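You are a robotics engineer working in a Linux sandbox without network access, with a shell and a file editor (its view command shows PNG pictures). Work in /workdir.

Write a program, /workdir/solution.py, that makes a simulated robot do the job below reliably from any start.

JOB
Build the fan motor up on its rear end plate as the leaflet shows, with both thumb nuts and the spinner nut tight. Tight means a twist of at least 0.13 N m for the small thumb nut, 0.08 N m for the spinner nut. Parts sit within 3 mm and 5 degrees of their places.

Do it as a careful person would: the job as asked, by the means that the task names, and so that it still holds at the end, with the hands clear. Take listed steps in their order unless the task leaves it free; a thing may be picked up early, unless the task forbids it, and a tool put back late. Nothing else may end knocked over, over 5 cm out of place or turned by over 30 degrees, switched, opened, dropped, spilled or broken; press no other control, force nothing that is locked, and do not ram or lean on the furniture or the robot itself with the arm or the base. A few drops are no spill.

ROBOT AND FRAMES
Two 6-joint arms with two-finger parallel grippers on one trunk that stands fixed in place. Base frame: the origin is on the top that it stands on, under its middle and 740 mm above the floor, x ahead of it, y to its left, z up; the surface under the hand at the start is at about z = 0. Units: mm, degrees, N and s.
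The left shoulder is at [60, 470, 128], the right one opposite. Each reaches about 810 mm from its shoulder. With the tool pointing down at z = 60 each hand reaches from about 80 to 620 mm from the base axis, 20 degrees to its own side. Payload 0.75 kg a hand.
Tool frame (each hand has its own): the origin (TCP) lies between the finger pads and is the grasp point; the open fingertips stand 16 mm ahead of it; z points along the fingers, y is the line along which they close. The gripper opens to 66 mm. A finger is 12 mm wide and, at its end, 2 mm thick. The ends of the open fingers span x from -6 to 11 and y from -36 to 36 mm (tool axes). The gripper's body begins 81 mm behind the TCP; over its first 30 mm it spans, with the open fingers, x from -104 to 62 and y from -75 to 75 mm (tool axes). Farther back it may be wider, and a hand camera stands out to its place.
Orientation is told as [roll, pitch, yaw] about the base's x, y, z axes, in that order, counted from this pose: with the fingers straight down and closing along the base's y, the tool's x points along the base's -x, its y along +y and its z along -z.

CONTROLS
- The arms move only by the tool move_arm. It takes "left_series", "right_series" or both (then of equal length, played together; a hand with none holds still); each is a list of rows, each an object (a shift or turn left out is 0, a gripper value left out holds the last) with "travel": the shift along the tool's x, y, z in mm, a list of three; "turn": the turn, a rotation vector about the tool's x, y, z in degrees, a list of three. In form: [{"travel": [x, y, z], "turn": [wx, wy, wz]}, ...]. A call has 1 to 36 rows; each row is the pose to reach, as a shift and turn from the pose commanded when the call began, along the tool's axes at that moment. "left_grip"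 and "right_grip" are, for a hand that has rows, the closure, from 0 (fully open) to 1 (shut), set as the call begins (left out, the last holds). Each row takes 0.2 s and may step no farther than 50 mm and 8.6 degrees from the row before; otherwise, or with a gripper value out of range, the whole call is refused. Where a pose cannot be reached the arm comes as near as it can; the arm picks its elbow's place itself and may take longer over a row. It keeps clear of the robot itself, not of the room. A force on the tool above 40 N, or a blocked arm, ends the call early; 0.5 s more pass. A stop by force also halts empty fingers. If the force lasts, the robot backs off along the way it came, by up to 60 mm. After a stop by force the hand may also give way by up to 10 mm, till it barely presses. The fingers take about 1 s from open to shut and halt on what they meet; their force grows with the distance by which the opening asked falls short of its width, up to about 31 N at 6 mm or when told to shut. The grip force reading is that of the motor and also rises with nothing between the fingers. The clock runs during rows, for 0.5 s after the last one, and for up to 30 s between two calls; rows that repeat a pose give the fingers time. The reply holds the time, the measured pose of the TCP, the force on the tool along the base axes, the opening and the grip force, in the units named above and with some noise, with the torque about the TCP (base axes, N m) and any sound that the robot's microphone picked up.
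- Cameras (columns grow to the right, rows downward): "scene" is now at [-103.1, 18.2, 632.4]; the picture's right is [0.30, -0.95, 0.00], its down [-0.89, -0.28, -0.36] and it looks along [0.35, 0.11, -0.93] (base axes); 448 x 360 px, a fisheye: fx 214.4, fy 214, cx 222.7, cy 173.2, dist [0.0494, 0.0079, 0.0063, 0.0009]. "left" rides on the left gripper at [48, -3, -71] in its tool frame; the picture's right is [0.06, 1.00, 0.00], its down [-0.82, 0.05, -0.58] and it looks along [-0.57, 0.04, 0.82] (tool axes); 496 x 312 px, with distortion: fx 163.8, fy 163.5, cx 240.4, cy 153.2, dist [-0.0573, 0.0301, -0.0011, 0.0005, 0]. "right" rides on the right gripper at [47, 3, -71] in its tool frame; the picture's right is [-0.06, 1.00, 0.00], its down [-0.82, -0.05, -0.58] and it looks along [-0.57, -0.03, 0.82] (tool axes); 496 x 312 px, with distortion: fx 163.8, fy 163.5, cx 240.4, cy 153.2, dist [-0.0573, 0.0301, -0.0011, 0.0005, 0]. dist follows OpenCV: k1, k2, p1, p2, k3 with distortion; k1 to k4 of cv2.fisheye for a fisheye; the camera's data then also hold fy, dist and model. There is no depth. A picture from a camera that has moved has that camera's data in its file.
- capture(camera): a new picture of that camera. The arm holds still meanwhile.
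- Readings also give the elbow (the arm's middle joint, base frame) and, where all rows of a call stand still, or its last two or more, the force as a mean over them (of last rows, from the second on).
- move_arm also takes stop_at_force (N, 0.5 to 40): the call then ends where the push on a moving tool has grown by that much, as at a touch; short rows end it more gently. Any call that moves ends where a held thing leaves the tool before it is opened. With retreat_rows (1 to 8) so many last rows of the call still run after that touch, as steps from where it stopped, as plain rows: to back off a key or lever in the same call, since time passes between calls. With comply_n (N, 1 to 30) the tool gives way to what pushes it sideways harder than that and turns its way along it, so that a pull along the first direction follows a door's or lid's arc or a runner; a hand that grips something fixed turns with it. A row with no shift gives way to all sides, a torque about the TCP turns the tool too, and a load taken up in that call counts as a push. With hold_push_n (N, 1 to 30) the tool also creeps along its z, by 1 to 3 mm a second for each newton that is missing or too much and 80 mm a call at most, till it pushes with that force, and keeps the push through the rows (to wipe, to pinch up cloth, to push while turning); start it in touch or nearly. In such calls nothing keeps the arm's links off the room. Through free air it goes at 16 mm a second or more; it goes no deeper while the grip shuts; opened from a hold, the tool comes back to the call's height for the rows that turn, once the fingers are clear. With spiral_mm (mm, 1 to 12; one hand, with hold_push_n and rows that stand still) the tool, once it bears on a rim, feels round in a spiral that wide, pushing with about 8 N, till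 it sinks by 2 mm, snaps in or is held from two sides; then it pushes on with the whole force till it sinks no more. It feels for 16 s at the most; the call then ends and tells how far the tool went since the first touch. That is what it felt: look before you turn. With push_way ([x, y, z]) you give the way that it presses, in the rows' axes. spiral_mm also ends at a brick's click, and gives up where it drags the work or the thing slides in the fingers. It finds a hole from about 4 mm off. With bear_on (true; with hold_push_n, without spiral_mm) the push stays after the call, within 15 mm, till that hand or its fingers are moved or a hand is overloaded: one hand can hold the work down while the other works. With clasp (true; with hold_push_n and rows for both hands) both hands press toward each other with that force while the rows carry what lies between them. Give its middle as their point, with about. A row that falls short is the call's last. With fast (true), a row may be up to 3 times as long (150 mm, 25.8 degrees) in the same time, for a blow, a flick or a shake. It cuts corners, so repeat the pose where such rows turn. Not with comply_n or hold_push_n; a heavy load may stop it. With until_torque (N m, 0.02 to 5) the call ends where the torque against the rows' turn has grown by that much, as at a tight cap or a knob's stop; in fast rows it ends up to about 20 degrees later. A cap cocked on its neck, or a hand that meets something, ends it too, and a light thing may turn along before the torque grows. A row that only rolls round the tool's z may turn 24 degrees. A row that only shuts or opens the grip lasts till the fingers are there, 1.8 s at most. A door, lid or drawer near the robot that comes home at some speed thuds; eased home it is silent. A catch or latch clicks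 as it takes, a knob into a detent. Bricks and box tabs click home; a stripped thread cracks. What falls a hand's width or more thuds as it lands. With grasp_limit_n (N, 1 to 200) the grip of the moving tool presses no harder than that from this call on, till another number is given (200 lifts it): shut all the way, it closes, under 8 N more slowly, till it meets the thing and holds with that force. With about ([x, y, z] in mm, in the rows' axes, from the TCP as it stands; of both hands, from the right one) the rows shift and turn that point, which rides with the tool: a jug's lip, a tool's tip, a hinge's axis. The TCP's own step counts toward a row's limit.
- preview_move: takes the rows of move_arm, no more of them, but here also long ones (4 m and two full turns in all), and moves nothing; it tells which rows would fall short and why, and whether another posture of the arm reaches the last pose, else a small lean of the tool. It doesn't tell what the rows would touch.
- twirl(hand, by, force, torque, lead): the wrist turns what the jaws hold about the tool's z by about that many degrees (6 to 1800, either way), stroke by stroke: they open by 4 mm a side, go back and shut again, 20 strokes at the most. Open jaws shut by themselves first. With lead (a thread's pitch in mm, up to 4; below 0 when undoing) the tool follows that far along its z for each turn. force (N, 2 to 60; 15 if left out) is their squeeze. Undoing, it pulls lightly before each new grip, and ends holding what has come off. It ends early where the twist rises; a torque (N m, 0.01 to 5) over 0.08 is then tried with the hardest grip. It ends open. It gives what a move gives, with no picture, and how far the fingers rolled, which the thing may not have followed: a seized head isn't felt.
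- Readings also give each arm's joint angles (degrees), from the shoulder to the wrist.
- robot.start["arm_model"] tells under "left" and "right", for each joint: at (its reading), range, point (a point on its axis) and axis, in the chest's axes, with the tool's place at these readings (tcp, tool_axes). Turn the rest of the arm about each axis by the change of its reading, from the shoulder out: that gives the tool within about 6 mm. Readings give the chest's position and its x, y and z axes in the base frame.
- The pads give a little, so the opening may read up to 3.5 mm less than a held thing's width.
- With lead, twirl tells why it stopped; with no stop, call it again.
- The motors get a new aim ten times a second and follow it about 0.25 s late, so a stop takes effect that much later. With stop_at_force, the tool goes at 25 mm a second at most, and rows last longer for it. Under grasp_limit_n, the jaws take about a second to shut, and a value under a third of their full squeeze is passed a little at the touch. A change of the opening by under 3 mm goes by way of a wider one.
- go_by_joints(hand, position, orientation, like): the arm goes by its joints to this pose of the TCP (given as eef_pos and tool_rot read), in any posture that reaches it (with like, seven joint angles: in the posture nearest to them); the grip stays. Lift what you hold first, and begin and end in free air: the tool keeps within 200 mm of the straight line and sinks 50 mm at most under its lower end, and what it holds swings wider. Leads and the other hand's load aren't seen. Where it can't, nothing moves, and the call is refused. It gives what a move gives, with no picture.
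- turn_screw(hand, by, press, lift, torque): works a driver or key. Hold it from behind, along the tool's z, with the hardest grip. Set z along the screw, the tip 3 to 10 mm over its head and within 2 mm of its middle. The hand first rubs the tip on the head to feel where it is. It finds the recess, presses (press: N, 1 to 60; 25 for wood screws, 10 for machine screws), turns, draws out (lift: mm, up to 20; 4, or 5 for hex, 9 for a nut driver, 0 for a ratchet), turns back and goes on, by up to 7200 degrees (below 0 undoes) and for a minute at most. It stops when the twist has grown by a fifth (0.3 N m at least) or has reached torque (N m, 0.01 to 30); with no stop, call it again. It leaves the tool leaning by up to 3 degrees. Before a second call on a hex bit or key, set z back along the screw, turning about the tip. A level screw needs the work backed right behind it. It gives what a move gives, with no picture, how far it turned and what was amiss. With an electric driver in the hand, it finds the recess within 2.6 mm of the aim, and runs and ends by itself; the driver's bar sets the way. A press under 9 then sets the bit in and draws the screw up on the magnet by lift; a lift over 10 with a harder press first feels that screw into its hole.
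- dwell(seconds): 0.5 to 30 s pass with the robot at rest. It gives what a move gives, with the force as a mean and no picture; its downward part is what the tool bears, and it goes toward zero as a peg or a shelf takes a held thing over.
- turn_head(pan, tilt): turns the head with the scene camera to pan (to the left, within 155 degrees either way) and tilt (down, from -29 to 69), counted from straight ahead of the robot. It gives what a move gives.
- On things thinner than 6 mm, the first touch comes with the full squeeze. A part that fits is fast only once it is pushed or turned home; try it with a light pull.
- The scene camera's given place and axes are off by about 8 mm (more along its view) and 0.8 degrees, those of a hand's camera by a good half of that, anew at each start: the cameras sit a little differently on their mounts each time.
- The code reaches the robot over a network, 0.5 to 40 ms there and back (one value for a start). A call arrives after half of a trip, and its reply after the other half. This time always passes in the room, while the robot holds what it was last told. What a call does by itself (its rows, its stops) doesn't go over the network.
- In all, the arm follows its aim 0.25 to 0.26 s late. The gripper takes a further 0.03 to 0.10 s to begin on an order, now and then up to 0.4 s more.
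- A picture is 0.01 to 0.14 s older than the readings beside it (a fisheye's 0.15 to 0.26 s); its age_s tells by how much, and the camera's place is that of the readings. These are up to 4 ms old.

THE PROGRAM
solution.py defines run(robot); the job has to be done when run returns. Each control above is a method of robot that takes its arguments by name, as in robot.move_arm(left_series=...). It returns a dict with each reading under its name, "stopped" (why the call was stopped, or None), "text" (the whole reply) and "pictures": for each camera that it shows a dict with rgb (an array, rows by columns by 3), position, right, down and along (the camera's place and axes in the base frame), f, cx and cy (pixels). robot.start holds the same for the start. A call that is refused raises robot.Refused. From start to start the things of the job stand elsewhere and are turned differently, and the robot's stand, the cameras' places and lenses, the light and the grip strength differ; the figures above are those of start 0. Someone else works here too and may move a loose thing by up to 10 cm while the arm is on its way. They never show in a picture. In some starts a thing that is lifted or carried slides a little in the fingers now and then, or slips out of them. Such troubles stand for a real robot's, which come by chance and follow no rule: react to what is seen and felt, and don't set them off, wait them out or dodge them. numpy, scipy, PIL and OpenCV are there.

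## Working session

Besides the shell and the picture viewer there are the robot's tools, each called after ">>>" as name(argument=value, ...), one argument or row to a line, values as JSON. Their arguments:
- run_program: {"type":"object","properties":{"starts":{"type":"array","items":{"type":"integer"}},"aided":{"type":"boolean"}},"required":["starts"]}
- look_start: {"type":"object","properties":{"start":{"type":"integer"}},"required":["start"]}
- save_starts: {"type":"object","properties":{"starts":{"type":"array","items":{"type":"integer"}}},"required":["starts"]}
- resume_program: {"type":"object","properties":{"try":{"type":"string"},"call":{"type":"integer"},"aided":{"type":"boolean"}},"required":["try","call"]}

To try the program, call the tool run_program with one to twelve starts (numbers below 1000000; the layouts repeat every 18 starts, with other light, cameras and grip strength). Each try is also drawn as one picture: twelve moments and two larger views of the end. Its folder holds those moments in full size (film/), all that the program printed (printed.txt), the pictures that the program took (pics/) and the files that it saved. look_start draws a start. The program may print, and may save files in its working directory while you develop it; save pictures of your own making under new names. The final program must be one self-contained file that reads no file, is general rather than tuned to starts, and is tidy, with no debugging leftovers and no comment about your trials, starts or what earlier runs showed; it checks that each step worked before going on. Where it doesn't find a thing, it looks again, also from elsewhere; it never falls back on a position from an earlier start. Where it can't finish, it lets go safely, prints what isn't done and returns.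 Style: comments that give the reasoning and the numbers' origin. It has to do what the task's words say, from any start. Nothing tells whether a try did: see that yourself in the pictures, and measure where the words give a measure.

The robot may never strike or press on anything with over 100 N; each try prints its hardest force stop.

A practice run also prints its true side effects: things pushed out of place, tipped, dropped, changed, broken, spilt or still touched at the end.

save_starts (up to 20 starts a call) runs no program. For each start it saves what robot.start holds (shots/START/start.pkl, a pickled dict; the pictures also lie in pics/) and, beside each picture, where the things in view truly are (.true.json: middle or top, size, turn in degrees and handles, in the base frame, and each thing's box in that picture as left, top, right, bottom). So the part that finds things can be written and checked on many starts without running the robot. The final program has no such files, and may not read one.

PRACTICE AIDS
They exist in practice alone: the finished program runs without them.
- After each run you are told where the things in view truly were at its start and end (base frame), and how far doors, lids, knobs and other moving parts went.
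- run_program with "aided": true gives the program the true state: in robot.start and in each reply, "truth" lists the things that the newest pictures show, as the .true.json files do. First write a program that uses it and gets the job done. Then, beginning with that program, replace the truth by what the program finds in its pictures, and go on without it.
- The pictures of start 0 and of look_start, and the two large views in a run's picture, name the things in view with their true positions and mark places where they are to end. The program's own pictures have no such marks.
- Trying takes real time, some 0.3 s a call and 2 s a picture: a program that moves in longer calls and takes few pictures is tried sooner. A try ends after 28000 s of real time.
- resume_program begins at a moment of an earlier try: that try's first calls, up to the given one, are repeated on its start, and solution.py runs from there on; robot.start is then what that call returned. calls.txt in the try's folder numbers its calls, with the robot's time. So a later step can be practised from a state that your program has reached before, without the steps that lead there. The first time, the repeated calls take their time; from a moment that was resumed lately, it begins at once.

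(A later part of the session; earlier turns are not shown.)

```bash
cd /workdir && cat src/m_build.py src/n_run.py
```

```text
# ------------------------------------------------------------------ building

PITCH = 0.8         # of both threads: the nuts sink by this much with each turn


@dataclass
class Screwing:
    """How a kind of nut is turned."""
    yaw: float      # the hand's at the start of a stroke, against the rear plate
    sweep: float    # of one stroke
    tips: float     # the fingertips above the nut's seat
    tight: float    # the job's twist (N m)
    aim: float      # that, with a margin for the readings' noise


# At a stud the fingers meet the shaft beyond 30 degrees either way; on the shaft the wrist's range is the limit.
SCREWING = {NUT: Screwing(WORK_YAW + 30, 60, 8, 0.13, 0.20), SPINNER: Screwing(90, 288, 3.5, 0.08, 0.15)}


class Assembly(Handling):
    """Puts the parts on the rear end plate, one by one."""

    def __init__(self, robot):
        super().__init__(robot)
        self.done = []
        self.brought = False        # whether the part of the present step may be on the motor

    def mounting_axes(self, step):
        """The hand's axes with which a part can be put in its place: a list of choices for each way to hold it."""
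        if step.kind.square:
            choices = [(0, 180), (-90, 90)]
        elif step.thread:
            choices = [[SCREWING[step.kind].yaw]]
        else:
            choices = [WORK_YAW + np.array([0, -12, 12])]
        return [[self.bench.built[0].axes @ tool_axes(yaw) for yaw in yaws] for yaws in choices]

    def mounting_room(self, step, axes, things):
        tip = self.bench.place_of(step).at(z=step.kind.grip)
        if not self.left.reaches(tip, axes):
            return -np.inf
        return min([40.0] + [clearance(tip, axes, FULL_OPENING, thing.cloud()) for thing in things])

    def make_room(self, step):
        """Moves away the parts that would hinder a step, or that it would put out of the fingers' reach."""
        bench = self.bench
        for thing in list(bench.loose):
            # A front plate that does not lie flat on the table may hide other parts, or pin them down.
            if thing.kind is PLATE and (thing.tilt() > 1 or thing.position[2] > 4):
                self.shift(thing)
                self.survey(thing.position)
        place = bench.place_of(step)
        for thing in list(bench.loose):
            if thing.kind is not step.kind and np.linalg.norm((thing.position - place.position)[:2]) < 150:
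                hinders = any(-np.inf < max(self.mounting_room(step, axes, [thing]) for axes in choices) < 5
                              for choices in self.mounting_axes(step))
                if not hinders and step.kind.large:
                    now, then = self.best_grasp(thing), self.best_grasp(thing, [place])
                    hinders = now is not None and now.room > 0 and (then is None or then.room < min(now.room - 1, 4)
                                                                    or now.direct > then.direct)
                if hinders:
                    note("in the way", thing)  #dev
                    self.shift(thing)

    def fetch(self, kind):
        """Gets a part into the left hand, gripped from straight above."""
        thing = self.part(kind)
        for _ in range(3):
            grasp = self.best_grasp(thing)
            if grasp is None or grasp.direct:
                return self.pick(thing, grasp)
            thing = self.shift(thing)
        raise Trouble(f"the {kind.name} cannot be gripped from above")

    def sink(self, height, slack):
        """Lowers the held part to a height, feeling for the way where it sticks. Tells whether it got there."""
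        arm = self.left
        for _ in range(2):
            if self.lower(arm, height, 3) < slack:
                return True
            note("stuck", arm.carried().position[2] - height, arm.reply["left_force"])  #dev
            arm.press(6, spiral_mm=3.5)
            note("spiral", arm.carried().position[2] - height, arm.reply["stopped"])  #dev
        return self.lower(arm, height, 3) < slack

    def insert(self, step, axes):
        """Brings the held part over its post and lowers it as far as it goes without turning."""
        arm, bench = self.left, self.bench
        fixture, rotors = bench.built[0], [thing for thing in bench.built if thing.kind is ROTOR]
        entries = [fixture.at(*step.at, height) for height in step.entries]
        if rotors and step.at == CENTRE:
            # The shaft has play in its bearings, and leans.
            entries[0][:2] = rotors[0].at(z=ROTOR.height)[:2]
        self.travel(arm, *arm.pose_for(entries[0] + 14 * UP, axes))
        self.examine(arm)
        if step.kind.square:
            axes = fixture.axes @ about_z(180 * round((arm.carried().yaw() - fixture.yaw()) / 180)) @ arm.held.axes.T
        elif step.kind is ROTOR:
            axes = Rotation.align_vectors(UP, axes @ arm.held.axes[:, 2])[0].as_matrix() @ axes
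        # Fingertips that reach below a part's foot land first.
        rest = fixture.at(z=step.seat + step.thread + max(0, -step.kind.grip))[2]
        for _ in range(3):
            for entry, following in zip(entries, entries[1:] + [None]):
                off = arm.settle(*arm.pose_for(entry + 4 * UP, axes))
                note("over", off)  #dev
                if not (self.sink(rest, 2.5) if following is None else self.sink(following[2] + 20, 10)):
                    break
                if following is None:
                    note("at seat", arm.carried().position - bench.place_of(step).position, arm.look() and "")  #dev
                    return
                arm.ease()
            arm.ease()
            arm.go(arm.pose_for(entries[0] + 14 * UP, axes), step=8, rest=2)
            self.examine(arm)
        raise Trouble(f"the {step.kind.name} would not go into its place")

    def mount(self, step):
        """Puts the held part on the motor and lets it go."""
        arm, bench = self.left, self.bench
        choices = [axes for each in self.mounting_axes(step) for axes in each
                   if not step.kind.square or abs((bench.built[0].axes.T @ axes @ arm.held.axes.T)[0, 0]) > 0.7]
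        axes = max(choices, key=lambda axes: min(self.mounting_room(step, axes, bench.loose), 8))
        self.insert(step, axes)
        if step.thread:
            arm.roll(SCREWING[step.kind].sweep, hold_push_n=3)
            note("started", arm.carried().position - bench.place_of(step).position, arm.look() and "")  #dev
        arm.ease()
        if step.kind is SPINNER:
            # It would topple off if let go before the thread has it, so it is tried with a light pull.
            height = arm.tip[2]
            arm.go((arm.tip + 8 * UP, arm.axes), step=3, rest=2)
            note("pull", arm.tip[2] - height, arm.reply["left_force"], arm.look() and "")  #dev
            if arm.tip[2] - height > 4.5:
                raise Trouble("the spinner nut's thread did not take")
        self.release(arm, 7 if step.thread else 11)

    # Screwing

    def block_impeller(self):
        """Puts the right hand's shut fingers between two blades, and returns the poses of their way back."""
        arm, impeller = self.right, self.bench.built[-1]
        gap = -75 + wrap(blade_gap(self.left.look(), impeller) + 75, 72)
        # Nearly level and with its camera up, the hand keeps below the left one and above the table.
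        axes = about_z(np.clip(gap, -90, -55)) @ tool_axes(0, 70)
        tip = impeller.at(z=-3) + 46 * about_z(gap)[:, 0]
        way = [(np.array([330.0, -200, 200]), tool_axes(-80)), (tip - 50 * axes[:, 2], axes)]
        self.out.add(arm)
        arm.go(*way, opening=0, rest=2)
        note("blocker", gap, arm.look() and arm.q)  #dev
        arm.go((tip, axes), step=10, rest=2)
        note("blocked", arm.tip - tip, arm.look() and arm.reply["right_force"])  #dev
        return way[::-1]

    def regrip(self, step, axes):
        """Opens the fingers round a nut and turns them back, to the start of a stroke."""
        arm = self.left
        tip = self.bench.place_of(step).at(z=SCREWING[step.kind].tips) + axes @ OFF_AXIS
        arm.roll_to(axes, wait=2, opening=step.kind.width + 7)
        if arm.tip[2] > tip[2] + 15:
            arm.settle(tip + 22 * UP, axes, 1.2)
        if np.linalg.norm((arm.tip - tip) / [1.5, 1.5, 2.5]) > 1:
            note("resettle", arm.tip - tip, quiet=True)  #dev
            arm.settle(tip, axes, 1.0, rise=5)

    def tighten(self, how):
        """Turns a nut in small steps till the twist is as aimed at, or the stroke is over. Returns the twist."""
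        arm = self.left
        # With open fingers the reading is the wrist's own friction.
        idle = [arm.roll(1.2) for _ in range(7)][1:]
        arm.rest(1, opening=0)
        twists = []
        while len(twists) < 4 or (np.mean(twists[-3:]) < how.aim and 3 * len(twists) < min(how.sweep, 130) - 10):
            twists.append(arm.roll(3) - np.mean(idle))
            if len(twists) % 3 == 1: arm.look()  #dev
        note("tighten", np.round(idle, 2), np.round(twists, 2), arm.opening, arm.reply["left_grip_force"], arm.look() and "")  #dev
        note("again", [arm.roll(0.01) for _ in range(4)])  #dev
        return np.mean(twists[-4:])

    def screw(self, step):
        """Turns a nut down its thread, stroke by stroke, and makes it tight."""
        arm, how, width = self.left, SCREWING[step.kind], step.kind.width
        axes, readings, rounds = self.mounting_axes(step)[0][0], [], 0
        for stroke in range(int(1.5 * 360 * step.thread / PITCH / how.sweep) + 20):
            self.regrip(step, axes)
            # A light push through the first turn makes the thread take.
            push = {"hold_push_n": 3} if stroke * how.sweep < 280 else {}
            readings.append(arm.roll(how.sweep, pace=12, wait=2, opening=width - 8, until_torque=0.08, **push))
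            note("stroke", stroke, readings[-1], arm.opening, arm.tip - self.bench.place_of(step).position, arm.reply["stopped"], (step.kind is SPINNER or stroke % 6 == 0) and arm.look() and step.kind is SPINNER and self.right.look() and "", quiet=True)  #dev
            bites = arm.reply["stopped"] or readings[-1] > np.median(readings) + 0.08
            if abs(arm.opening - width) > 3:
                raise Trouble(f"the {step.kind.name} is not between the fingers")
            if push:
                arm.ease()
            if bites:
                self.regrip(step, axes)
                twist = self.tighten(how)
                rounds += twist > how.tight - 0.04
                # Where the pads slip before the aim is reached, more rounds give no more.
                if twist > (how.tight + how.aim) / 2 or rounds == 3:
                    self.regrip(step, axes)
                    return twist
        raise Trouble(f"the {step.kind.name} does not get tight")

    def fasten(self, step):
        way_back = []
        try:
            if step.kind is SPINNER:
                way_back = self.block_impeller()
            twist = self.screw(step)
            print(f"The {step.kind.name} took a twist of {twist:.2f} N m.")
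        finally:
            self.left.rest(3, opening=step.kind.width + 7)
            if way_back:
                self.right.go(*way_back)
                self.park(self.right)

    # Checking

    def look_at(self, step):
        """A picture of a step's place from above, between the open fingers."""
        arm, fixture = self.left, self.bench.built[0]
        above = fixture.at(*step.at, max(115, step.entries[0] + 12 + step.kind.height * (step.kind is SPINNER)))
        if np.linalg.norm((arm.tip - above)[:2]) < 8:
            arm.go((np.r_[arm.tip[:2], above[2]], arm.axes), step=20)
        else:
            self.travel(arm, above, self.mounting_axes(step)[0][0])
        arm.rest(3, opening=FULL_OPENING)
        return arm.look()

    def is_on(self, step, view):
        bench, place = self.bench, self.bench.place_of(step)
        seen, score = search(place, [view], 2.5, others=bench.built, heights=np.arange(0, step.thread + 1))
        seen, share = fit(seen, [view], [1, 1, 0.5, 1, 1, 1], bench.built)
        note("inspect", step.kind.name, seen.position - place.position, seen.tilt(), score, share, colour_misfit(seen, [view]))  #dev
        return score > 0.3

    def measure_shaft(self, view):
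        for rotor in (thing for thing in self.bench.built if thing.kind is ROTOR):
            others = [other for other in self.bench.built if other is not rotor]
            leans = [(x, y, 0) for x in np.arange(-2, 2.1, 0.5) for y in np.arange(-2, 2.1, 0.5)]
            leaning = search(Thing(ROTOR, rotor.position), [view], 0, leans, others)[0]
            rotor.axes = fit(leaning, [view], [0, 0, 0, 1, 1, 0], others, reaches=(2, 1.5, 1))[0].axes
            note("shaft", rotor.at(z=127) - self.bench.built[0].position)  #dev

    def attempt(self, step):
        """One go at a step. After a trouble it goes on from where the part has got to."""
        if self.recover() or not self.brought or not self.is_on(step, self.look_at(step)):
            self.brought = False
            self.make_room(step)
            self.fetch(step.kind)
            self.brought = True
            self.mount(step)
        if step.thread:
            self.fasten(step)
        view = self.look_at(step)
        if not self.is_on(step, view):
            self.unsure = self.bench.built[0].position
            raise Trouble(f"the {step.kind.name} is not in its place")
        self.bench.built.append(self.bench.place_of(step))
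        self.bench.wanted.remove(step.kind)
        self.measure_shaft(view)

    def build(self):
        self.first_survey()
        for step in STEPS:
            note("STEP", step.kind.name)  #dev
            self.brought = False
            for _ in range(6):
                try:
                    self.attempt(step)
                    break
                except Trouble as trouble:
                    print(f"Trying again, as {trouble}.")
                    note("TROUBLE", str(trouble), self.left.look() and "")  #dev
            else:
                raise Trouble(f"the {step.kind.name} could not be fitted")
            self.done.append(step)

    def leave(self):
        """Lets go of anything held, on the table if it can, and takes both hands away."""
        for arm in (self.left, self.right):
            try:
                if arm.held is not None:
                    self.set_down(arm)
            except Trouble:
                arm.rest(4, opening=FULL_OPENING)
                arm.held = None
            if arm in self.out:
                self.park(arm)


def run(robot):
    robot = Logged(robot)  #dev
    job = Assembly(robot)
    try:
        job.build()
    except (Trouble, robot.Refused) as trouble:
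        print(f"Stopped, as {trouble}. Not done:", ", ".join(step.kind.name for step in STEPS if step not in job.done))
        note("GAVE UP", str(trouble))  #dev
    except Exception: note("CRASH", traceback.format_exc()); print(traceback.format_exc()[-600:])  #dev
    try:
        job.leave()
    except (Trouble, robot.Refused) as trouble:
        print(f"The hands could not be taken clear, as {trouble}.")
    finally: note("END", len(job.done)); robot.close()  #dev
```

```bash
cd /workdir && cat src/e_shapes.py src/f_edges.py src/i_room.py
```

```text
# -------------------------------------------------------------------- shapes

def circle(centre, radius, height, spacing):
    """Points round a level circle, with their tangents."""
    angles = np.linspace(0, 2 * np.pi, max(8, int(2 * np.pi * radius / spacing)), endpoint=False)
    c, s, level = np.cos(angles), np.sin(angles), np.zeros(len(angles))
    return np.c_[centre[0] + radius * c, centre[1] + radius * s, level + height, -s, c, level]


def line(a, b, spacing):
    """Points along a straight line, with their tangents."""
    a, b = np.array(a, float), np.array(b, float)
    length = np.linalg.norm(b - a)
    count = max(1, int(length / spacing))
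    return np.c_[a + (b - a) * (np.arange(count)[:, None] + 0.5) / count, np.tile((b - a) / length, (count, 1))]


class Solid:
    """A convex body, bounded by planes, with upright round holes (x, y, diameter) through it."""

    def __init__(self, normals, offsets, holes=()):
        self.normals, self.offsets, self.holes = normals, offsets, holes

    def blocks(self, eye, points):
        """Which points this body hides from the eye. It counts 0.4 mm smaller, so that its own surface shows."""
        ways = points - eye
        room, rate = self.offsets - 0.4 - self.normals @ eye, ways @ self.normals.T
        with np.errstate(divide="ignore", invalid="ignore"):
            crossing = room / rate
        enter = np.where(rate < 0, crossing, 0).max(1).clip(0, 1)
        leave = np.where(rate >= 0, crossing, 1).min(1).clip(0, 1)
        blocked = enter < leave
        for *centre, diameter in self.holes:
            off = [np.linalg.norm(eye[:2] + t[:, None] * ways[:, :2] - centre, axis=1) for t in (enter, leave)]
            blocked &= np.maximum(*off) > diameter / 2 + 0.4
        return blocked

    def edges(self, eye, spacing):
        return []

    def frame(self):
        """Edges and side lines, as seen from far off."""
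        return self.edges(np.array([1e3, 0, 0]), 4.0) + self.edges(np.array([0, 1e3, 0]), 4.0)


def hull(points):
    planes = np.unique(ConvexHull(points).equations.round(4), axis=0)
    return planes[:, :3], -planes[:, 3]


class Prism(Solid):
    """An upright cylinder, or, given a corner radius, a rounded box. Rings are circles that show on its top."""

    def __init__(self, width, bottom, top, at=(0, 0), holes=(), rings=(), corner=None, length=None):
        self.bottom, self.top, self.at, self.rings = bottom, top, np.array(at, float), rings
        self.corner = width / 2 if corner is None else corner
        self.flats = np.array([width, length or width]) / 2 - self.corner
        sides = circle((0, 0), 1, 0, 2 * np.pi / 24.5)[:, :3]
        offsets = abs(sides[:, :2]) @ self.flats + self.corner + sides[:, :2] @ self.at
        super().__init__(np.vstack([sides, UP, -UP]), np.r_[offsets, top, -bottom], holes)

    def edges(self, eye, spacing):
        found = [circle(self.at, ring / 2, self.top, spacing) for ring in self.rings]
        for height in (self.top, self.bottom):
            rim = circle(self.at, self.corner, height, spacing)
            rim[:, :2] += np.sign(rim[:, :2] - self.at + 1e-6) * self.flats
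            found += [rim] + [circle(hole, hole[2] / 2, height, spacing) for hole in self.holes]
            if self.flats.any():
                (x, y), r = self.flats, self.corner
                shift = np.r_[self.at, height]
                found += [line(shift + [s * (x + r), -y, 0], shift + [s * (x + r), y, 0], spacing) for s in (-1, 1)]
                found += [line(shift + [-x, s * (y + r), 0], shift + [x, s * (y + r), 0], spacing) for s in (-1, 1)]
        away = eye[:2] - self.at
        distance = np.linalg.norm(away)
        if not self.flats.any() and distance > self.corner:
            # The outline of a cylinder's side: where the lines of sight graze it.
            steep = np.hypot(distance, eye[2] - self.top) / distance
            for sign in (-1, 1):
                angle = np.arctan2(away[1], away[0]) + sign * np.arccos(self.corner / distance)
                x, y = self.at + self.corner * np.array([np.cos(angle), np.sin(angle)])
                found.append(line((x, y, self.bottom), (x, y, self.top), spacing * steep))
        return found


class Blades(Prism):
    """The disc that fan blades sweep: it hides things and is in the way, but has no edges to be seen."""

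    def edges(self, eye, spacing):
        return []

    def frame(self):
        return [circle(self.at, self.corner * part, z, 4.0) for part in (1, 0.75, 0.5) for z in (self.bottom, self.top)]


class Dome(Solid):
    """The upper half of an upright spheroid."""

    def __init__(self, width, bottom, top):
        self.top = top
        self.radii, self.centre = np.array([width / 2, width / 2, top - bottom]), bottom * UP
        rings = [circle((0, 0), np.cos(tilt), np.sin(tilt), 0.4)[:, :3] for tilt in (0, 0.4, 0.8, 1.2)]
        super().__init__(*hull(np.vstack(rings + [UP]) * self.radii + self.centre))

    def edges(self, eye, spacing):
        # Scaled to a unit ball, its outline is the circle where the lines of sight graze it.
        eye = (eye - self.centre) / self.radii
        distance = np.linalg.norm(eye)
        axes = Rotation.align_vectors(eye, UP)[0].as_matrix()
        outline = circle((0, 0), np.sqrt(1 - distance**-2), 1 / distance, spacing / self.radii[0])
        points, tangents = outline[:, :3] @ axes.T, outline[:, 3:] @ axes.T
        return [np.c_[points * self.radii + self.centre, tangents * self.radii / self.radii[0]][points[:, 2] > 0]]


class Thing:
    """A thing of some kind at a place: the middle of its foot, and its axes."""

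    def __init__(self, kind, position, axes=None):
        self.kind, self.shape, self.position = kind, kind.shape, np.array(position, float)
        self.axes = np.eye(3) if axes is None else axes

    def within(self, origin, axes):
        """The thing as told in another frame."""
        return Thing(self.kind, (self.position - origin) @ axes, axes.T @ self.axes)

    def out_of(self, origin, axes):
        """The thing, so far told in another frame, as told in the base frame."""
        return Thing(self.kind, origin + axes @ self.position, axes @ self.axes)

    def cloud(self):
        """Points on its surface, about 5 mm apart."""
        return np.vstack([edge for solid in self.shape for edge in solid.frame()])[:, :3] @ self.axes.T + self.position

    def at(self, x=0.0, y=0.0, z=0.0):
        return self.position + self.axes @ [x, y, z]

    def yaw(self):
        return np.degrees(np.arctan2(self.axes[1, 0], self.axes[0, 0]))

    def tilt(self):
        return np.degrees(np.arccos(np.clip(self.axes[2, 2], -1, 1)))

    def hides(self, eye, points):
        eye, points = (eye - self.position) @ self.axes, (points - self.position) @ self.axes
        return np.any([solid.blocks(eye, points) for solid in self.shape], axis=0)

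    def edges(self, view, others=()):
        """The points of its edges that a view shows, about 1.5 pixels apart, with their tangents."""
        eye = (view.position - self.position) @ self.axes
        spacing = 1.5 * np.linalg.norm(eye) / view.matrix[0, 0]
        found = np.vstack([edge for solid in self.shape for edge in solid.edges(eye, spacing)])
        points, tangents = found[:, :3] @ self.axes.T + self.position, found[:, 3:] @ self.axes.T
        shown = view.shows(points)
        for thing in (self, *others):
            if shown.any():
                shown[shown] = ~thing.hides(view.position, points[shown])
        return points[shown], tangents[shown]


# -------------------------------------------------------------- edge fitting

def edge_pixels(view, points, tangents):
    """Where edge points show in a view, and the picture direction across each edge."""
    pixels = view.project(points)
    along = view.project(points + 0.1 * tangents) - pixels
    along /= np.linalg.norm(along, axis=1, keepdims=True) + 1e-9
    return pixels, along[:, ::-1] * [-1, 1]


def edge_strength(view, pixels, normals):
    """Contrast across the given directions, less that along them, in grey levels per pixel."""
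    xx, xy, yy = np.moveaxis(sample(view.tensor(), pixels), -1, 0)
    nx, ny = normals[..., 0], normals[..., 1]
    return np.sqrt(np.maximum((xx - yy) * (nx * nx - ny * ny) + 4 * xy * nx * ny, 0))


def nearest_edges(view, pixels, normals, reach):
    """For each point the signed distance to the best edge within reach, and that edge's strength."""
    steps = np.arange(-np.ceil(reach) - 1, np.ceil(reach) + 1.1)
    # The tensor is read at whole pixels along one axis, since interpolation would flatten the peaks.
    major = np.argmax(abs(normals), axis=1)
    index = np.arange(len(pixels))
    slope = normals[index, major]
    offsets = ((np.round(pixels[index, major]) - pixels[index, major])[:, None] + steps) / slope[:, None]
    profile = edge_strength(view, pixels[:, None] + offsets[..., None] * normals[:, None], normals[:, None])
    before, middle, after = profile[:, :-2], profile[:, 1:-1], profile[:, 2:]
    peak = (middle >= before) & (middle > after)
    shift = 0.5 * (before - after) / np.minimum(before - 2 * middle + after, -1e-6)
    distance = offsets[:, 1:-1] + np.clip(shift, -0.5, 0.5) / slope[:, None]
    merit = np.where(peak & (abs(distance) <= reach), np.sqrt(middle) * np.exp(-(distance / reach)**2), 0)
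    best = merit.argmax(1)
    return distance[index, best], np.where(merit[index, best] > 0, middle[index, best], 0)


def fit(thing, views, spread, others=(), frame=None, reaches=(2.5, 1.8, 1.3, 1.0, 1.0)):
    """Moves a thing till its edges lie on those of the pictures.

    spread tells how far it may shift (mm) and turn (degrees) along the axes of the frame.
    Returns the moved thing and the share of its edge points that found an edge."""
    frame = np.eye(3) if frame is None else frame
    spread, change, moved, share = np.maximum(spread, 1e-3), np.zeros(6), thing, 0.0
    for reach in reaches:
        rows, distances, strengths = [np.zeros((0, 6))], [[]], [[]]
        for view in views:
            points, tangents = moved.edges(view, others)
            if len(points):
                pixels, normals = edge_pixels(view, points, tangents)
                distance, strength = nearest_edges(view, pixels, normals, reach)
                slope = ((view.project(points + 0.01 * frame.T[:, None]) - pixels) * normals).sum(2).T / 0.01
                rows.append(np.c_[slope, np.radians(np.cross((points - moved.position) @ frame, slope))])
                distances.append(distance)
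                strengths.append(strength)
        rows, distance, strength = np.vstack(rows), np.concatenate(distances), np.concatenate(strengths)
        step = np.zeros(6)
        for _ in range(4):
            # Half a pixel of error for each point, as neighbours share theirs; faint edges count less.
            weight = strength**2 / (strength**2 + 36) / (1 + ((distance - rows @ step) / (0.4 * reach))**2) / 0.25
            step = np.linalg.solve(rows.T @ (rows * weight[:, None]) + np.diag(spread**-2),
                                   rows.T @ (weight * distance) - change / spread**2)
        change += step
        moved = Thing(thing.kind, thing.position + frame @ change[:3], turn(frame @ change[3:]) @ thing.axes)
        share = ((strength > 2.5) & (abs(distance - rows @ step) < 0.7)).sum() / max(len(distance), 12)
    return moved, share


def search(thing, views, radius, turns=((0, 0, 0),), others=(), heights=(0,)):
    """Tries the thing at level shifts up to the radius, at the given turns about its own axes and heights.

    Returns the best and its score (0 to 1)."""
    pixel = min(np.linalg.norm(view.position - thing.position) / view.matrix[0, 0] for view in views)
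    steps = np.arange(-np.ceil(radius / pixel), np.ceil(radius / pixel) + 1) * pixel
    shifts = np.array([(x, y, z) for x in steps for y in steps for z in heights if np.hypot(x, y) <= radius])
    best = (thing, 0.0)
    for vector in turns:
        turned = Thing(thing.kind, thing.position, thing.axes @ turn(vector))
        total, count = np.zeros(len(shifts)), 0
        for view in views:
            points, tangents = (each[::max(1, len(each) // 120)] for each in turned.edges(view, others))
            if len(points):
                normals = edge_pixels(view, points, tangents)[1]
                strength = edge_strength(view, view.project(points + shifts[:, None]), normals)
                total += (strength / (strength + 6)).sum(1)
                count += len(points)
        score = total.max() / max(count, 12)
        if score > best[1]:
            best = (Thing(thing.kind, thing.position + shifts[total.argmax()], turned.axes), score)
    return best


# ---------------------------------------------------------------- clearances

def box(x, y, z):
    return np.array([(a, b, c) for a in x for b in y for c in z], float)


# The hand's outline, counted from the middle between the fingertips. A finger (y from its pad) is
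# measured from pictures; the body is as the robot's data give it.
FINGER = hull(np.array([(x, y, z) for xs, ys, z in [((-6, 6), (0, 2), 0.5), ((-18, 13), (3, 18), -35),
                                                    ((-28, 26), (5, 28), -58), ((-28, 26), (5, 28), -96)]
                        for x in xs for y in ys], float))
BODY_CORNERS = np.array([box((-30, 26), (-76, 76), (-150, -88)), box((-108, 0), (-30, 30), (-160, -94)),
                         box((20, 66), (-15, 15), (-105, -88)), box((41, 66), (-15, 15), (-105, -70)),
                         box((-40, 40), (-40, 40), (-260, -120))])
BODY = [hull(corners) for corners in BODY_CORNERS]


def clearance(tip, axes, opening, cloud):
    """How near the hand comes to a cloud of points (below 0: it would hit one)."""
    local = (cloud - tip) @ axes
    local = local[(abs(local[:, :2]) < 150).all(1) & (local[:, 2] < 40)]
    if not len(local):
        return 40.0
    mirrored = np.c_[local[:, 0], abs(local[:, 1]) - opening / 2, local[:, 2]]
    return min(40.0, *[(points @ normals.T - offsets).max(1).min()
                       for points, (normals, offsets) in [(mirrored, FINGER)] + [(local, body) for body in BODY]])


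def post(x, y, radius, top):
    return np.vstack([circle((x, y), radius, z, 10.0)[:, :3] for z in np.arange(top, 0, -15.0)])


# The robot's own mast and the feet of its arms.
OWN_PARTS = np.vstack([post(0, 0, 60, 12), post(0, 0, 45, 45), post(0, 0, 30, 450)]
                      + [post(60, y, 110, 20) for y in (-470, 470)]
                      + [post(60, y, 60, 170) for y in (-470, 470)])
```

```bash
cd /workdir && cat exp/nut.py exp/log.py mk.py ed.py && cat fake.py && ls
```

```text
def run(robot):
    robot = Logged(robot)
    job = Assembly(robot)
    try:
        nut_experiment(job, robot)
    except Exception:
        note("CRASH", traceback.format_exc()); print(traceback.format_exc()[-500:])
    finally:
        robot.close()


def settle2(self, tip, axes, tolerance=0.7, tries=5, rise=7.0):
    goal = self.joints(tip, axes)
    above = self.joints(tip + rise * UP, axes)
    way = np.where([0, 0, 0, 0, 1, 0], np.sign(goal - above), 1)
    above = goal - way * np.maximum(way * (goal - above), [0.2, 0.4, 0.4, 0.6, 0.4, 0.8])
    for attempt in range(tries):
        poses = [self.command(above, -way * SLACK)] * 2
        poses += [self.command(goal + (above - goal) * left, way * SLACK) for left in (0.75, 0.5, 0.25, 0, 0)]
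        self.send(self.rows(poses))
        self.lead = way * SLACK - (self.q - goal) * (0.5 if attempt else 0.3)
        off = self.tip - tip
        if np.hypot(off[0], off[1]) < tolerance and abs(off[2]) < 2 * tolerance:
            break
    return off


def nut_experiment(job, robot):
    job.first_survey()
    arm, bench = job.left, job.bench
    fx = bench.built[0]
    axes = fx.axes @ tool_axes(WORK_YAW)
    rng = np.random.default_rng(1)
    for trial in range(24):
        z, S, D = (128, 84)[trial % 2], trial // 2 % 2, trial // 4 % 3
        tip = fx.at(z=z)
        arm.go((tip + 14 * UP + np.r_[rng.normal(0, 3, 2), 0], axes), opening=10, rest=1)
        c0 = len(LOG["calls"])
        off = (Arm.settle, settle2)[S](arm, tip, axes)
        t0, f0, q0, n = arm.tip.copy(), arm.reply["left_force"], arm.q.copy(), len(LOG["calls"]) - c0
        if D == 0:
            arm.press(2, 3)
        else:
            goal = arm.joints(t0 - 7 * UP, arm.axes)
            count = (0, 4, 8)[D]
            arm.send(arm.rows([arm.command(q0 + (goal - q0) * min(i, count) / count, arm.lead) for i in range(1, count + 2)]))
        note("drift", z, S, D, n, off, arm.tip - t0, f0, arm.reply["left_force"], arm.q - q0)
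        if D == 0:
            arm.lead = np.zeros(6)
    step = STEPS[12]
    job.fetch(NUT)
    job.mount(step)
    place = bench.place_of(step)

    def true():
        ts = [t for t in arm.reply.get("truth") or [] if t["name"] == "small thumb nut" and np.linalg.norm(np.array(t["centre"][:2]) - place.position[:2]) < 10]
        return (ts[0]["yaw"], ts[0]["centre"][2]) if ts else (np.nan, np.nan)

    def regrip(tips, yaw, dx=0.0):
        SCREWING[NUT].tips = tips
        ax = fx.axes @ tool_axes(yaw)
        job.regrip(step, ax)

    total, last = 0, None
    for stroke in range(60):
        regrip(8, -15)
        if stroke == 0:
            arm.look(); arm.rest(1)
        last = true()[0]
        push = {"hold_push_n": 3} if stroke < 4 else {}
        m = arm.roll(60, pace=12, wait=2, opening=8, **push)
        turned = -wrap(true()[0] - last)
        total += turned
        note("stroke", stroke, m, true(), turned, total, arm.tip - place.position, quiet=True)
        if push:
            arm.ease()
        if stroke >= 33 and true()[1] <= 96 or turned < 40 and stroke > 20:
            break

    def steps(tag, tips, yaw=-15, size=3.0, count=18, **options):
        regrip(tips, yaw)
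        arm.look()
        idle = [arm.roll(np.sign(size) * 1.2) for _ in range(5)][1:]
        arm.rest(1, opening=0)
        y0, out, t0 = true()[0], [], arm.tip - place.position
        for _ in range(count):
            m = arm.roll(size, **options)
            out.append((m - np.mean(idle), -wrap(true()[0] - y0), arm.opening, *arm.reply["left_force"]))
        out = np.array(out)
        note("steps", tag, tips, y0, t0, arm.tip - place.position, np.mean(idle), arm.reply["left_grip_force"], "\n   ", out[:, 0].round(2), "\n   ", out[:, 1], "\n   ", out[-1, 2:], out)
        return out[-1, 1]

    def smooth(tag, tips, limit, pace, yaw=-15, sweep=56):
        regrip(tips, yaw)
        arm.roll(2)
        arm.rest(1, opening=0)
        y0, q0 = true()[0], arm.q[5]
        m = arm.roll(sweep, pace=pace, until_torque=limit)
        note("smooth", tag, tips, limit, pace, y0, -wrap(true()[0] - y0), q0 - arm.q[5], m, arm.reply["stopped"])

    for _ in range(5):
        if steps("in", 8) < 10:
            break
    for tips in (4, 1, 1, -7):
        steps("deep", tips)
    steps("radial", 1, 75)
    for limit in (0.12, 0.16, 0.2):
        smooth("slow", 1, limit, 2.0)
    regrip(1, -15)
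    y0 = true()[0]
    arm.read(robot.twirl(hand="left", by=60, force=60, torque=0.25, lead=1.0))
    note("twirl", y0, true(), LOG["calls"][-1][3], arm.tip - place.position)
    arm.lead = np.zeros(6)
    arm.go((place.at(z=30), arm.axes), opening=30, rest=2)
    steps("undo", 1, -75, -3.0)
    steps("undo", 1, -75, -3.0, 8)
    for limit, pace in ((0.1, 2.0), (0.14, 2.0), (0.18, 2.0), (0.25, 2.0), (0.25, 8.0), (0.25, 23.0)):
        smooth("again", 1, limit, pace)
    steps("last", 1)
    arm.rest(3, opening=30)
    arm.go((place.at(z=60), arm.axes))
import pickle, traceback, time
np.set_printoptions(precision=2, suppress=True, linewidth=400)
LOG = {"calls": [], "notes": []}
NOW = [0]
TEXT = open("log.txt", "w")


class Logged:
    """Counts the calls and keeps their readings."""
    def __init__(self, robot):
        self.robot, self.start, self.Refused = robot, robot.start, robot.Refused
        self.keep("start", {}, robot.start)

    def keep(self, name, args, reply):
        r = {k: v for k, v in reply.items() if k not in ("pictures", "text", "arm_model")}
        NOW[0] = reply.get("time", NOW[0])
        lines = [l for l in reply.get("text", "").split("\n") if not l.startswith(("left_", "right_", "chest", "head", "time", "left joints", "right joints", "stops so"))]
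        LOG["calls"].append((name, {k: v for k, v in args.items() if not k.endswith("series")}, r, lines))
        if name == "move_arm" and any(l.strip() for l in lines) and not reply.get("stopped"):
            note("said", " | ".join(lines)[:200], quiet=not any(w in reply["text"] for w in ("sound", "heard", "crack", "thud", "click")))

    def __getattr__(self, name):
        def call(**args):
            reply = getattr(self.robot, name)(**args)
            self.keep(name, args, reply)
            return reply
        return call

    def close(self):
        pickle.dump(LOG, open("log.pkl", "wb")); TEXT.flush()


def plain(x):
    if isinstance(x, Thing): return ("thing", x.kind.name, x.position.copy(), x.axes.copy())
    if isinstance(x, dict): return [(plain(k), plain(v)) for k, v in x.items()]
    if isinstance(x, (list, tuple)): return [plain(v) for v in x]
    return x.copy() if isinstance(x, np.ndarray) else x if isinstance(x, (str, int, float, bool, np.number, np.bool_, type(None))) else str(x)


def shown(x):
    if isinstance(x, Thing): return "%s(%.1f %.1f %.1f%s%s)" % (x.kind.name.split()[-1] if x.kind is not SPINNER else "spinner", *x.position, " y%.0f" % x.yaw() if x.kind.square or x.kind is FIXTURE else "", " t%.1f" % min(x.tilt(), 180 - x.tilt()) if 0.5 < x.tilt() < 179.5 else "")
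    if isinstance(x, dict): return " ".join(shown(k) + ":" + shown(v) for k, v in x.items())
    if isinstance(x, (list, tuple)): return "[" + " ".join(map(shown, x)) + "]"
    if isinstance(x, (float, np.floating)): return "%.2f" % x
    return str(x)


def note(tag, *args, quiet=False):
    call, now = len(LOG["calls"]) - 1, NOW[0]
    LOG["notes"].append((tag, call, plain(args)))
    print("%s%d %.0fs %s" % ("." * quiet, call, now, tag), *map(shown, args), file=TEXT, flush=True)
import sys,glob
# usage: mk.py [--final] extra.py ...  -> solution.py = src/* + extras
s=''.join(open(f).read() for f in sorted(glob.glob('/workdir/src/*.py')))
if '--final' in sys.argv: s=''.join(l for l in s.splitlines(True) if not l.rstrip().endswith('#dev'))
else:
    for f in ['/workdir/exp/log.py']+sys.argv[1:]: s+='\n\n'+open(f).read()
open('/workdir/solution.py','w').write(s); compile(s,'solution.py','exec')
def sub(f,a,b,n=1):
    s=open(f).read(); assert a in s,(f,a); assert n==0 or s.count(a)==n,(f,a,s.count(a)); open(f,'w').write(s.replace(a,b))
"""Kinematic stand-in for the robot: tests control flow and planning."""
import os,sys
exec(open('/workdir/dev.py').read())
n=int(sys.argv[1]); os.makedirs(f'/tmp/fake{n}',exist_ok=True); os.chdir(f'/tmp/fake{n}')
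exec(open('/workdir/exp/log.py').read())
V,ERR,PTS=survey(n)
cache=f'/workdir/exp/fk{n}.pkl'
if not os.path.exists(cache):
    found=find(Patch(V,*TABLE),[FIXTURE]+[s.kind for s in STEPS],{},[],[])
    pickle.dump([(t.kind.name,t.position,t.axes,m) for t,m in found.items()],open(cache,'wb'))
BY={k.name:k for k in KINDS}
FOUND={Thing(BY[k],p,a):m for k,p,a,m in pickle.load(open(cache,'rb'))}
class Refused(Exception): pass
class Fake:
    Refused=Refused
    def __init__(s):
        st=start(n); s.cmd={}; s.open={'left':66.,'right':66.}; s.t=0; s.q={}; s.worst={}; s.turned=0
        for k in SIGN:
            r=st[k+'_tool_rot']; s.cmd[k]=(np.array(st[k+'_eef_pos']),tool_axes(r[2],r[1],r[0])); s.q[k]=inverse(k,*s.cmd[k])
        s.start=s.reply()
    def reply(s,stopped=None,m=0.08):
        r=dict(stopped=stopped,text='',time=s.t,pictures={k:V[0].picture for k in SIGN})
        for k in SIGN:
            p,a=forward(k,s.q[k]); r[k+'_eef_pos']=p; r[k+'_tool_rot']=Rotation.from_matrix(a@DOWN).as_euler('xyz',degrees=True)
            r[k+'_grip_width']=s.open[k]; r[k+'_grip_force']=0; r[k+'_force']=[0,0,0]; r[k+'_moment']=[0,0,m]
        return r
    def capture(s,camera): return s.reply()
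    def to(s,k,p,a):
        q=inverse(k,p,a); q=q+np.array([0,.45,.45,0,0,0])*gravity(k,q)
        if abs(q[5])>175 or q[4]>128 or q[2]<12: print('LIMIT',k,q,LOG['notes'][-1][0])
        s.q[k]=np.clip(s.q[k],q-SLACK,q+SLACK)
    def move_arm(s,**o):
        k='left' if 'left_series' in o else 'right'; rows=o[k+'_series']; arm=JOB.arms[k]; p0,a0=s.cmd[k]; last=np.zeros(6); stopped=None; m=.08
        if not 0<len(rows)<=36: raise Refused('rows %d'%len(rows))
        if k+'_grip' in o:
            w=66*(1-o[k+'_grip']); s.open[k]=w
            if not(k=='right' and STEP[0] and STEP[0].kind is SPINNER and JOB.brought): s.open[k]=max(w,TARGET[0].width-.5)
        things=[t for t in JOB.bench.things() if t is not TARGET[1]]; cloud=np.vstack([OWN_PARTS,JOB.bench.tall]+[t.cloud() for t in things])
        for r in rows:
            row=np.r_[r.get('travel',[0,0,0]),r.get('turn',[0,0,0])]; d=turn_between(turn(last[3:]),turn(row[3:]))
            if np.linalg.norm(row[:3]-last[:3])>50 or np.linalg.norm(d)>(24 if not row[:5].any() else 8.6): raise Refused('step %s %s'%(row,last))
            last=row; s.cmd[k]=(p0+a0@row[:3],a0@turn(row[3:])); s.to(k,*s.cmd[k]); s.t+=.2
            p,a=arm.errors.tool(s.q[k]); c=clearance(p+a@TIP,a,s.open[k],cloud)
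            if c<1:
                key=(STEP[0].kind.name if STEP[0] else '',[x[0] for x in LOG['notes']][-1] if LOG['notes'] else '',k); s.worst[key]=min(s.worst.get(key,9),round(c,1))
        s.t+=.5
        if 'hold_push_n' in o and 'push_way' in o and arm.held:
            for i in range(len(rows)*5):
                p,a=arm.errors.tool(s.q[k]); h=arm.held.out_of(p+a@TIP,a); st=STEP[0]
                floor=30+st.seat+st.thread if np.linalg.norm((h.position-JOB.bench.built[0].position)[:2])<40 else min(h.kind.feet) if arm.held else 0
                if h.position[2]<floor+max(0,-h.kind.grip): break
                s.cmd[k]=(s.cmd[k][0]+.5*a0@o['push_way'],s.cmd[k][1]); s.to(k,*s.cmd[k])
        if 'hold_push_n' in o: s.cmd[k]=(s.cmd[k][0]-8*UP,s.cmd[k][1])
        if STEP[0] and STEP[0].thread and last[5]>0 and not last[:5].any() and s.open[k]<STEP[0].kind.width:
            s.turned+=last[5]; over=s.turned-STEP[0].thread/.8*360
            if over>16 and 'until_torque' in o: stopped='torque'; s.turned-=over-16
            else: m+=.005*max(over,0)
        if LOG['notes'] and LOG['notes'][-1][0]=='started' and STEP[0].kind is SPINNER and len(rows)>3: s.q[k]=arm.q
        return s.reply(stopped,m)
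STEP=[None]; TARGET=[SLEEVE,None]
def fit(t,*a,**k): return t,.6
def search(t,*a,**k): return t,.6
def colour_misfit(*a): return 1.
def blade_gap(*a): return np.random.uniform(-36,36)
Bench.missing=lambda s,v:[]
_ar=across_rail
def across_rail(views,t): return _ar(V,t)
class Calibration:
    def __init__(s,v,e): s.points=PTS
    def add_landmarks(s,t): pass
def find(patch,wanted,known,fixed,doubted): return dict(FOUND) if FIXTURE in wanted else dict(JOB.bench.loose)
_nc=Bench.note_clutter
Bench.note_clutter=lambda s,p:_nc(s,Patch(V,*TABLE)) if not len(s.clutter) else None
_pick=Handling.pick
def pick(s,t,g): TARGET[:]=t.kind,t; _pick(s,t,g); TARGET[1]=None
Handling.pick=pick
_att=Assembly.attempt
def att(s,step):
    STEP[0]=step; R.turned=0
    if not any(t.kind is step.kind for t in s.bench.loose): print('hidden',step.kind.name); s.bench.loose[Thing(step.kind,(*s.bench.spots(Thing(step.kind,(200,200,0)),'left')[0],0))]=.6
    _att(s,step)
Assembly.attempt=att
_init=Assembly.__init__
def init(s,r):
    global JOB
    _init(s,r); JOB=s
Assembly.__init__=init
R=Fake(); t0=time.time(); run(R); print(n,'time %.0f calls %d cpu %.0f'%(R.t,len(LOG['calls']),time.time()-t0),'near:',R.worst)
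ba0.py
dev.py
devfit.py
ed.py
exp
fake.py
fit0.py
kin.py
lg.py
mk.py
pics
runs
shots
solution.py
src
start0
t1.py
t10.py
t11.py
t12.py
t13.py
t14.py
t15.py
t16.py
t17.py
t18.py
t19.py
t2.py
t20.py
t21.py
t22.py
t3.py
t4.py
t5.py
t6.py
t7.py
t8.py
t9.py
tools.py
v
```

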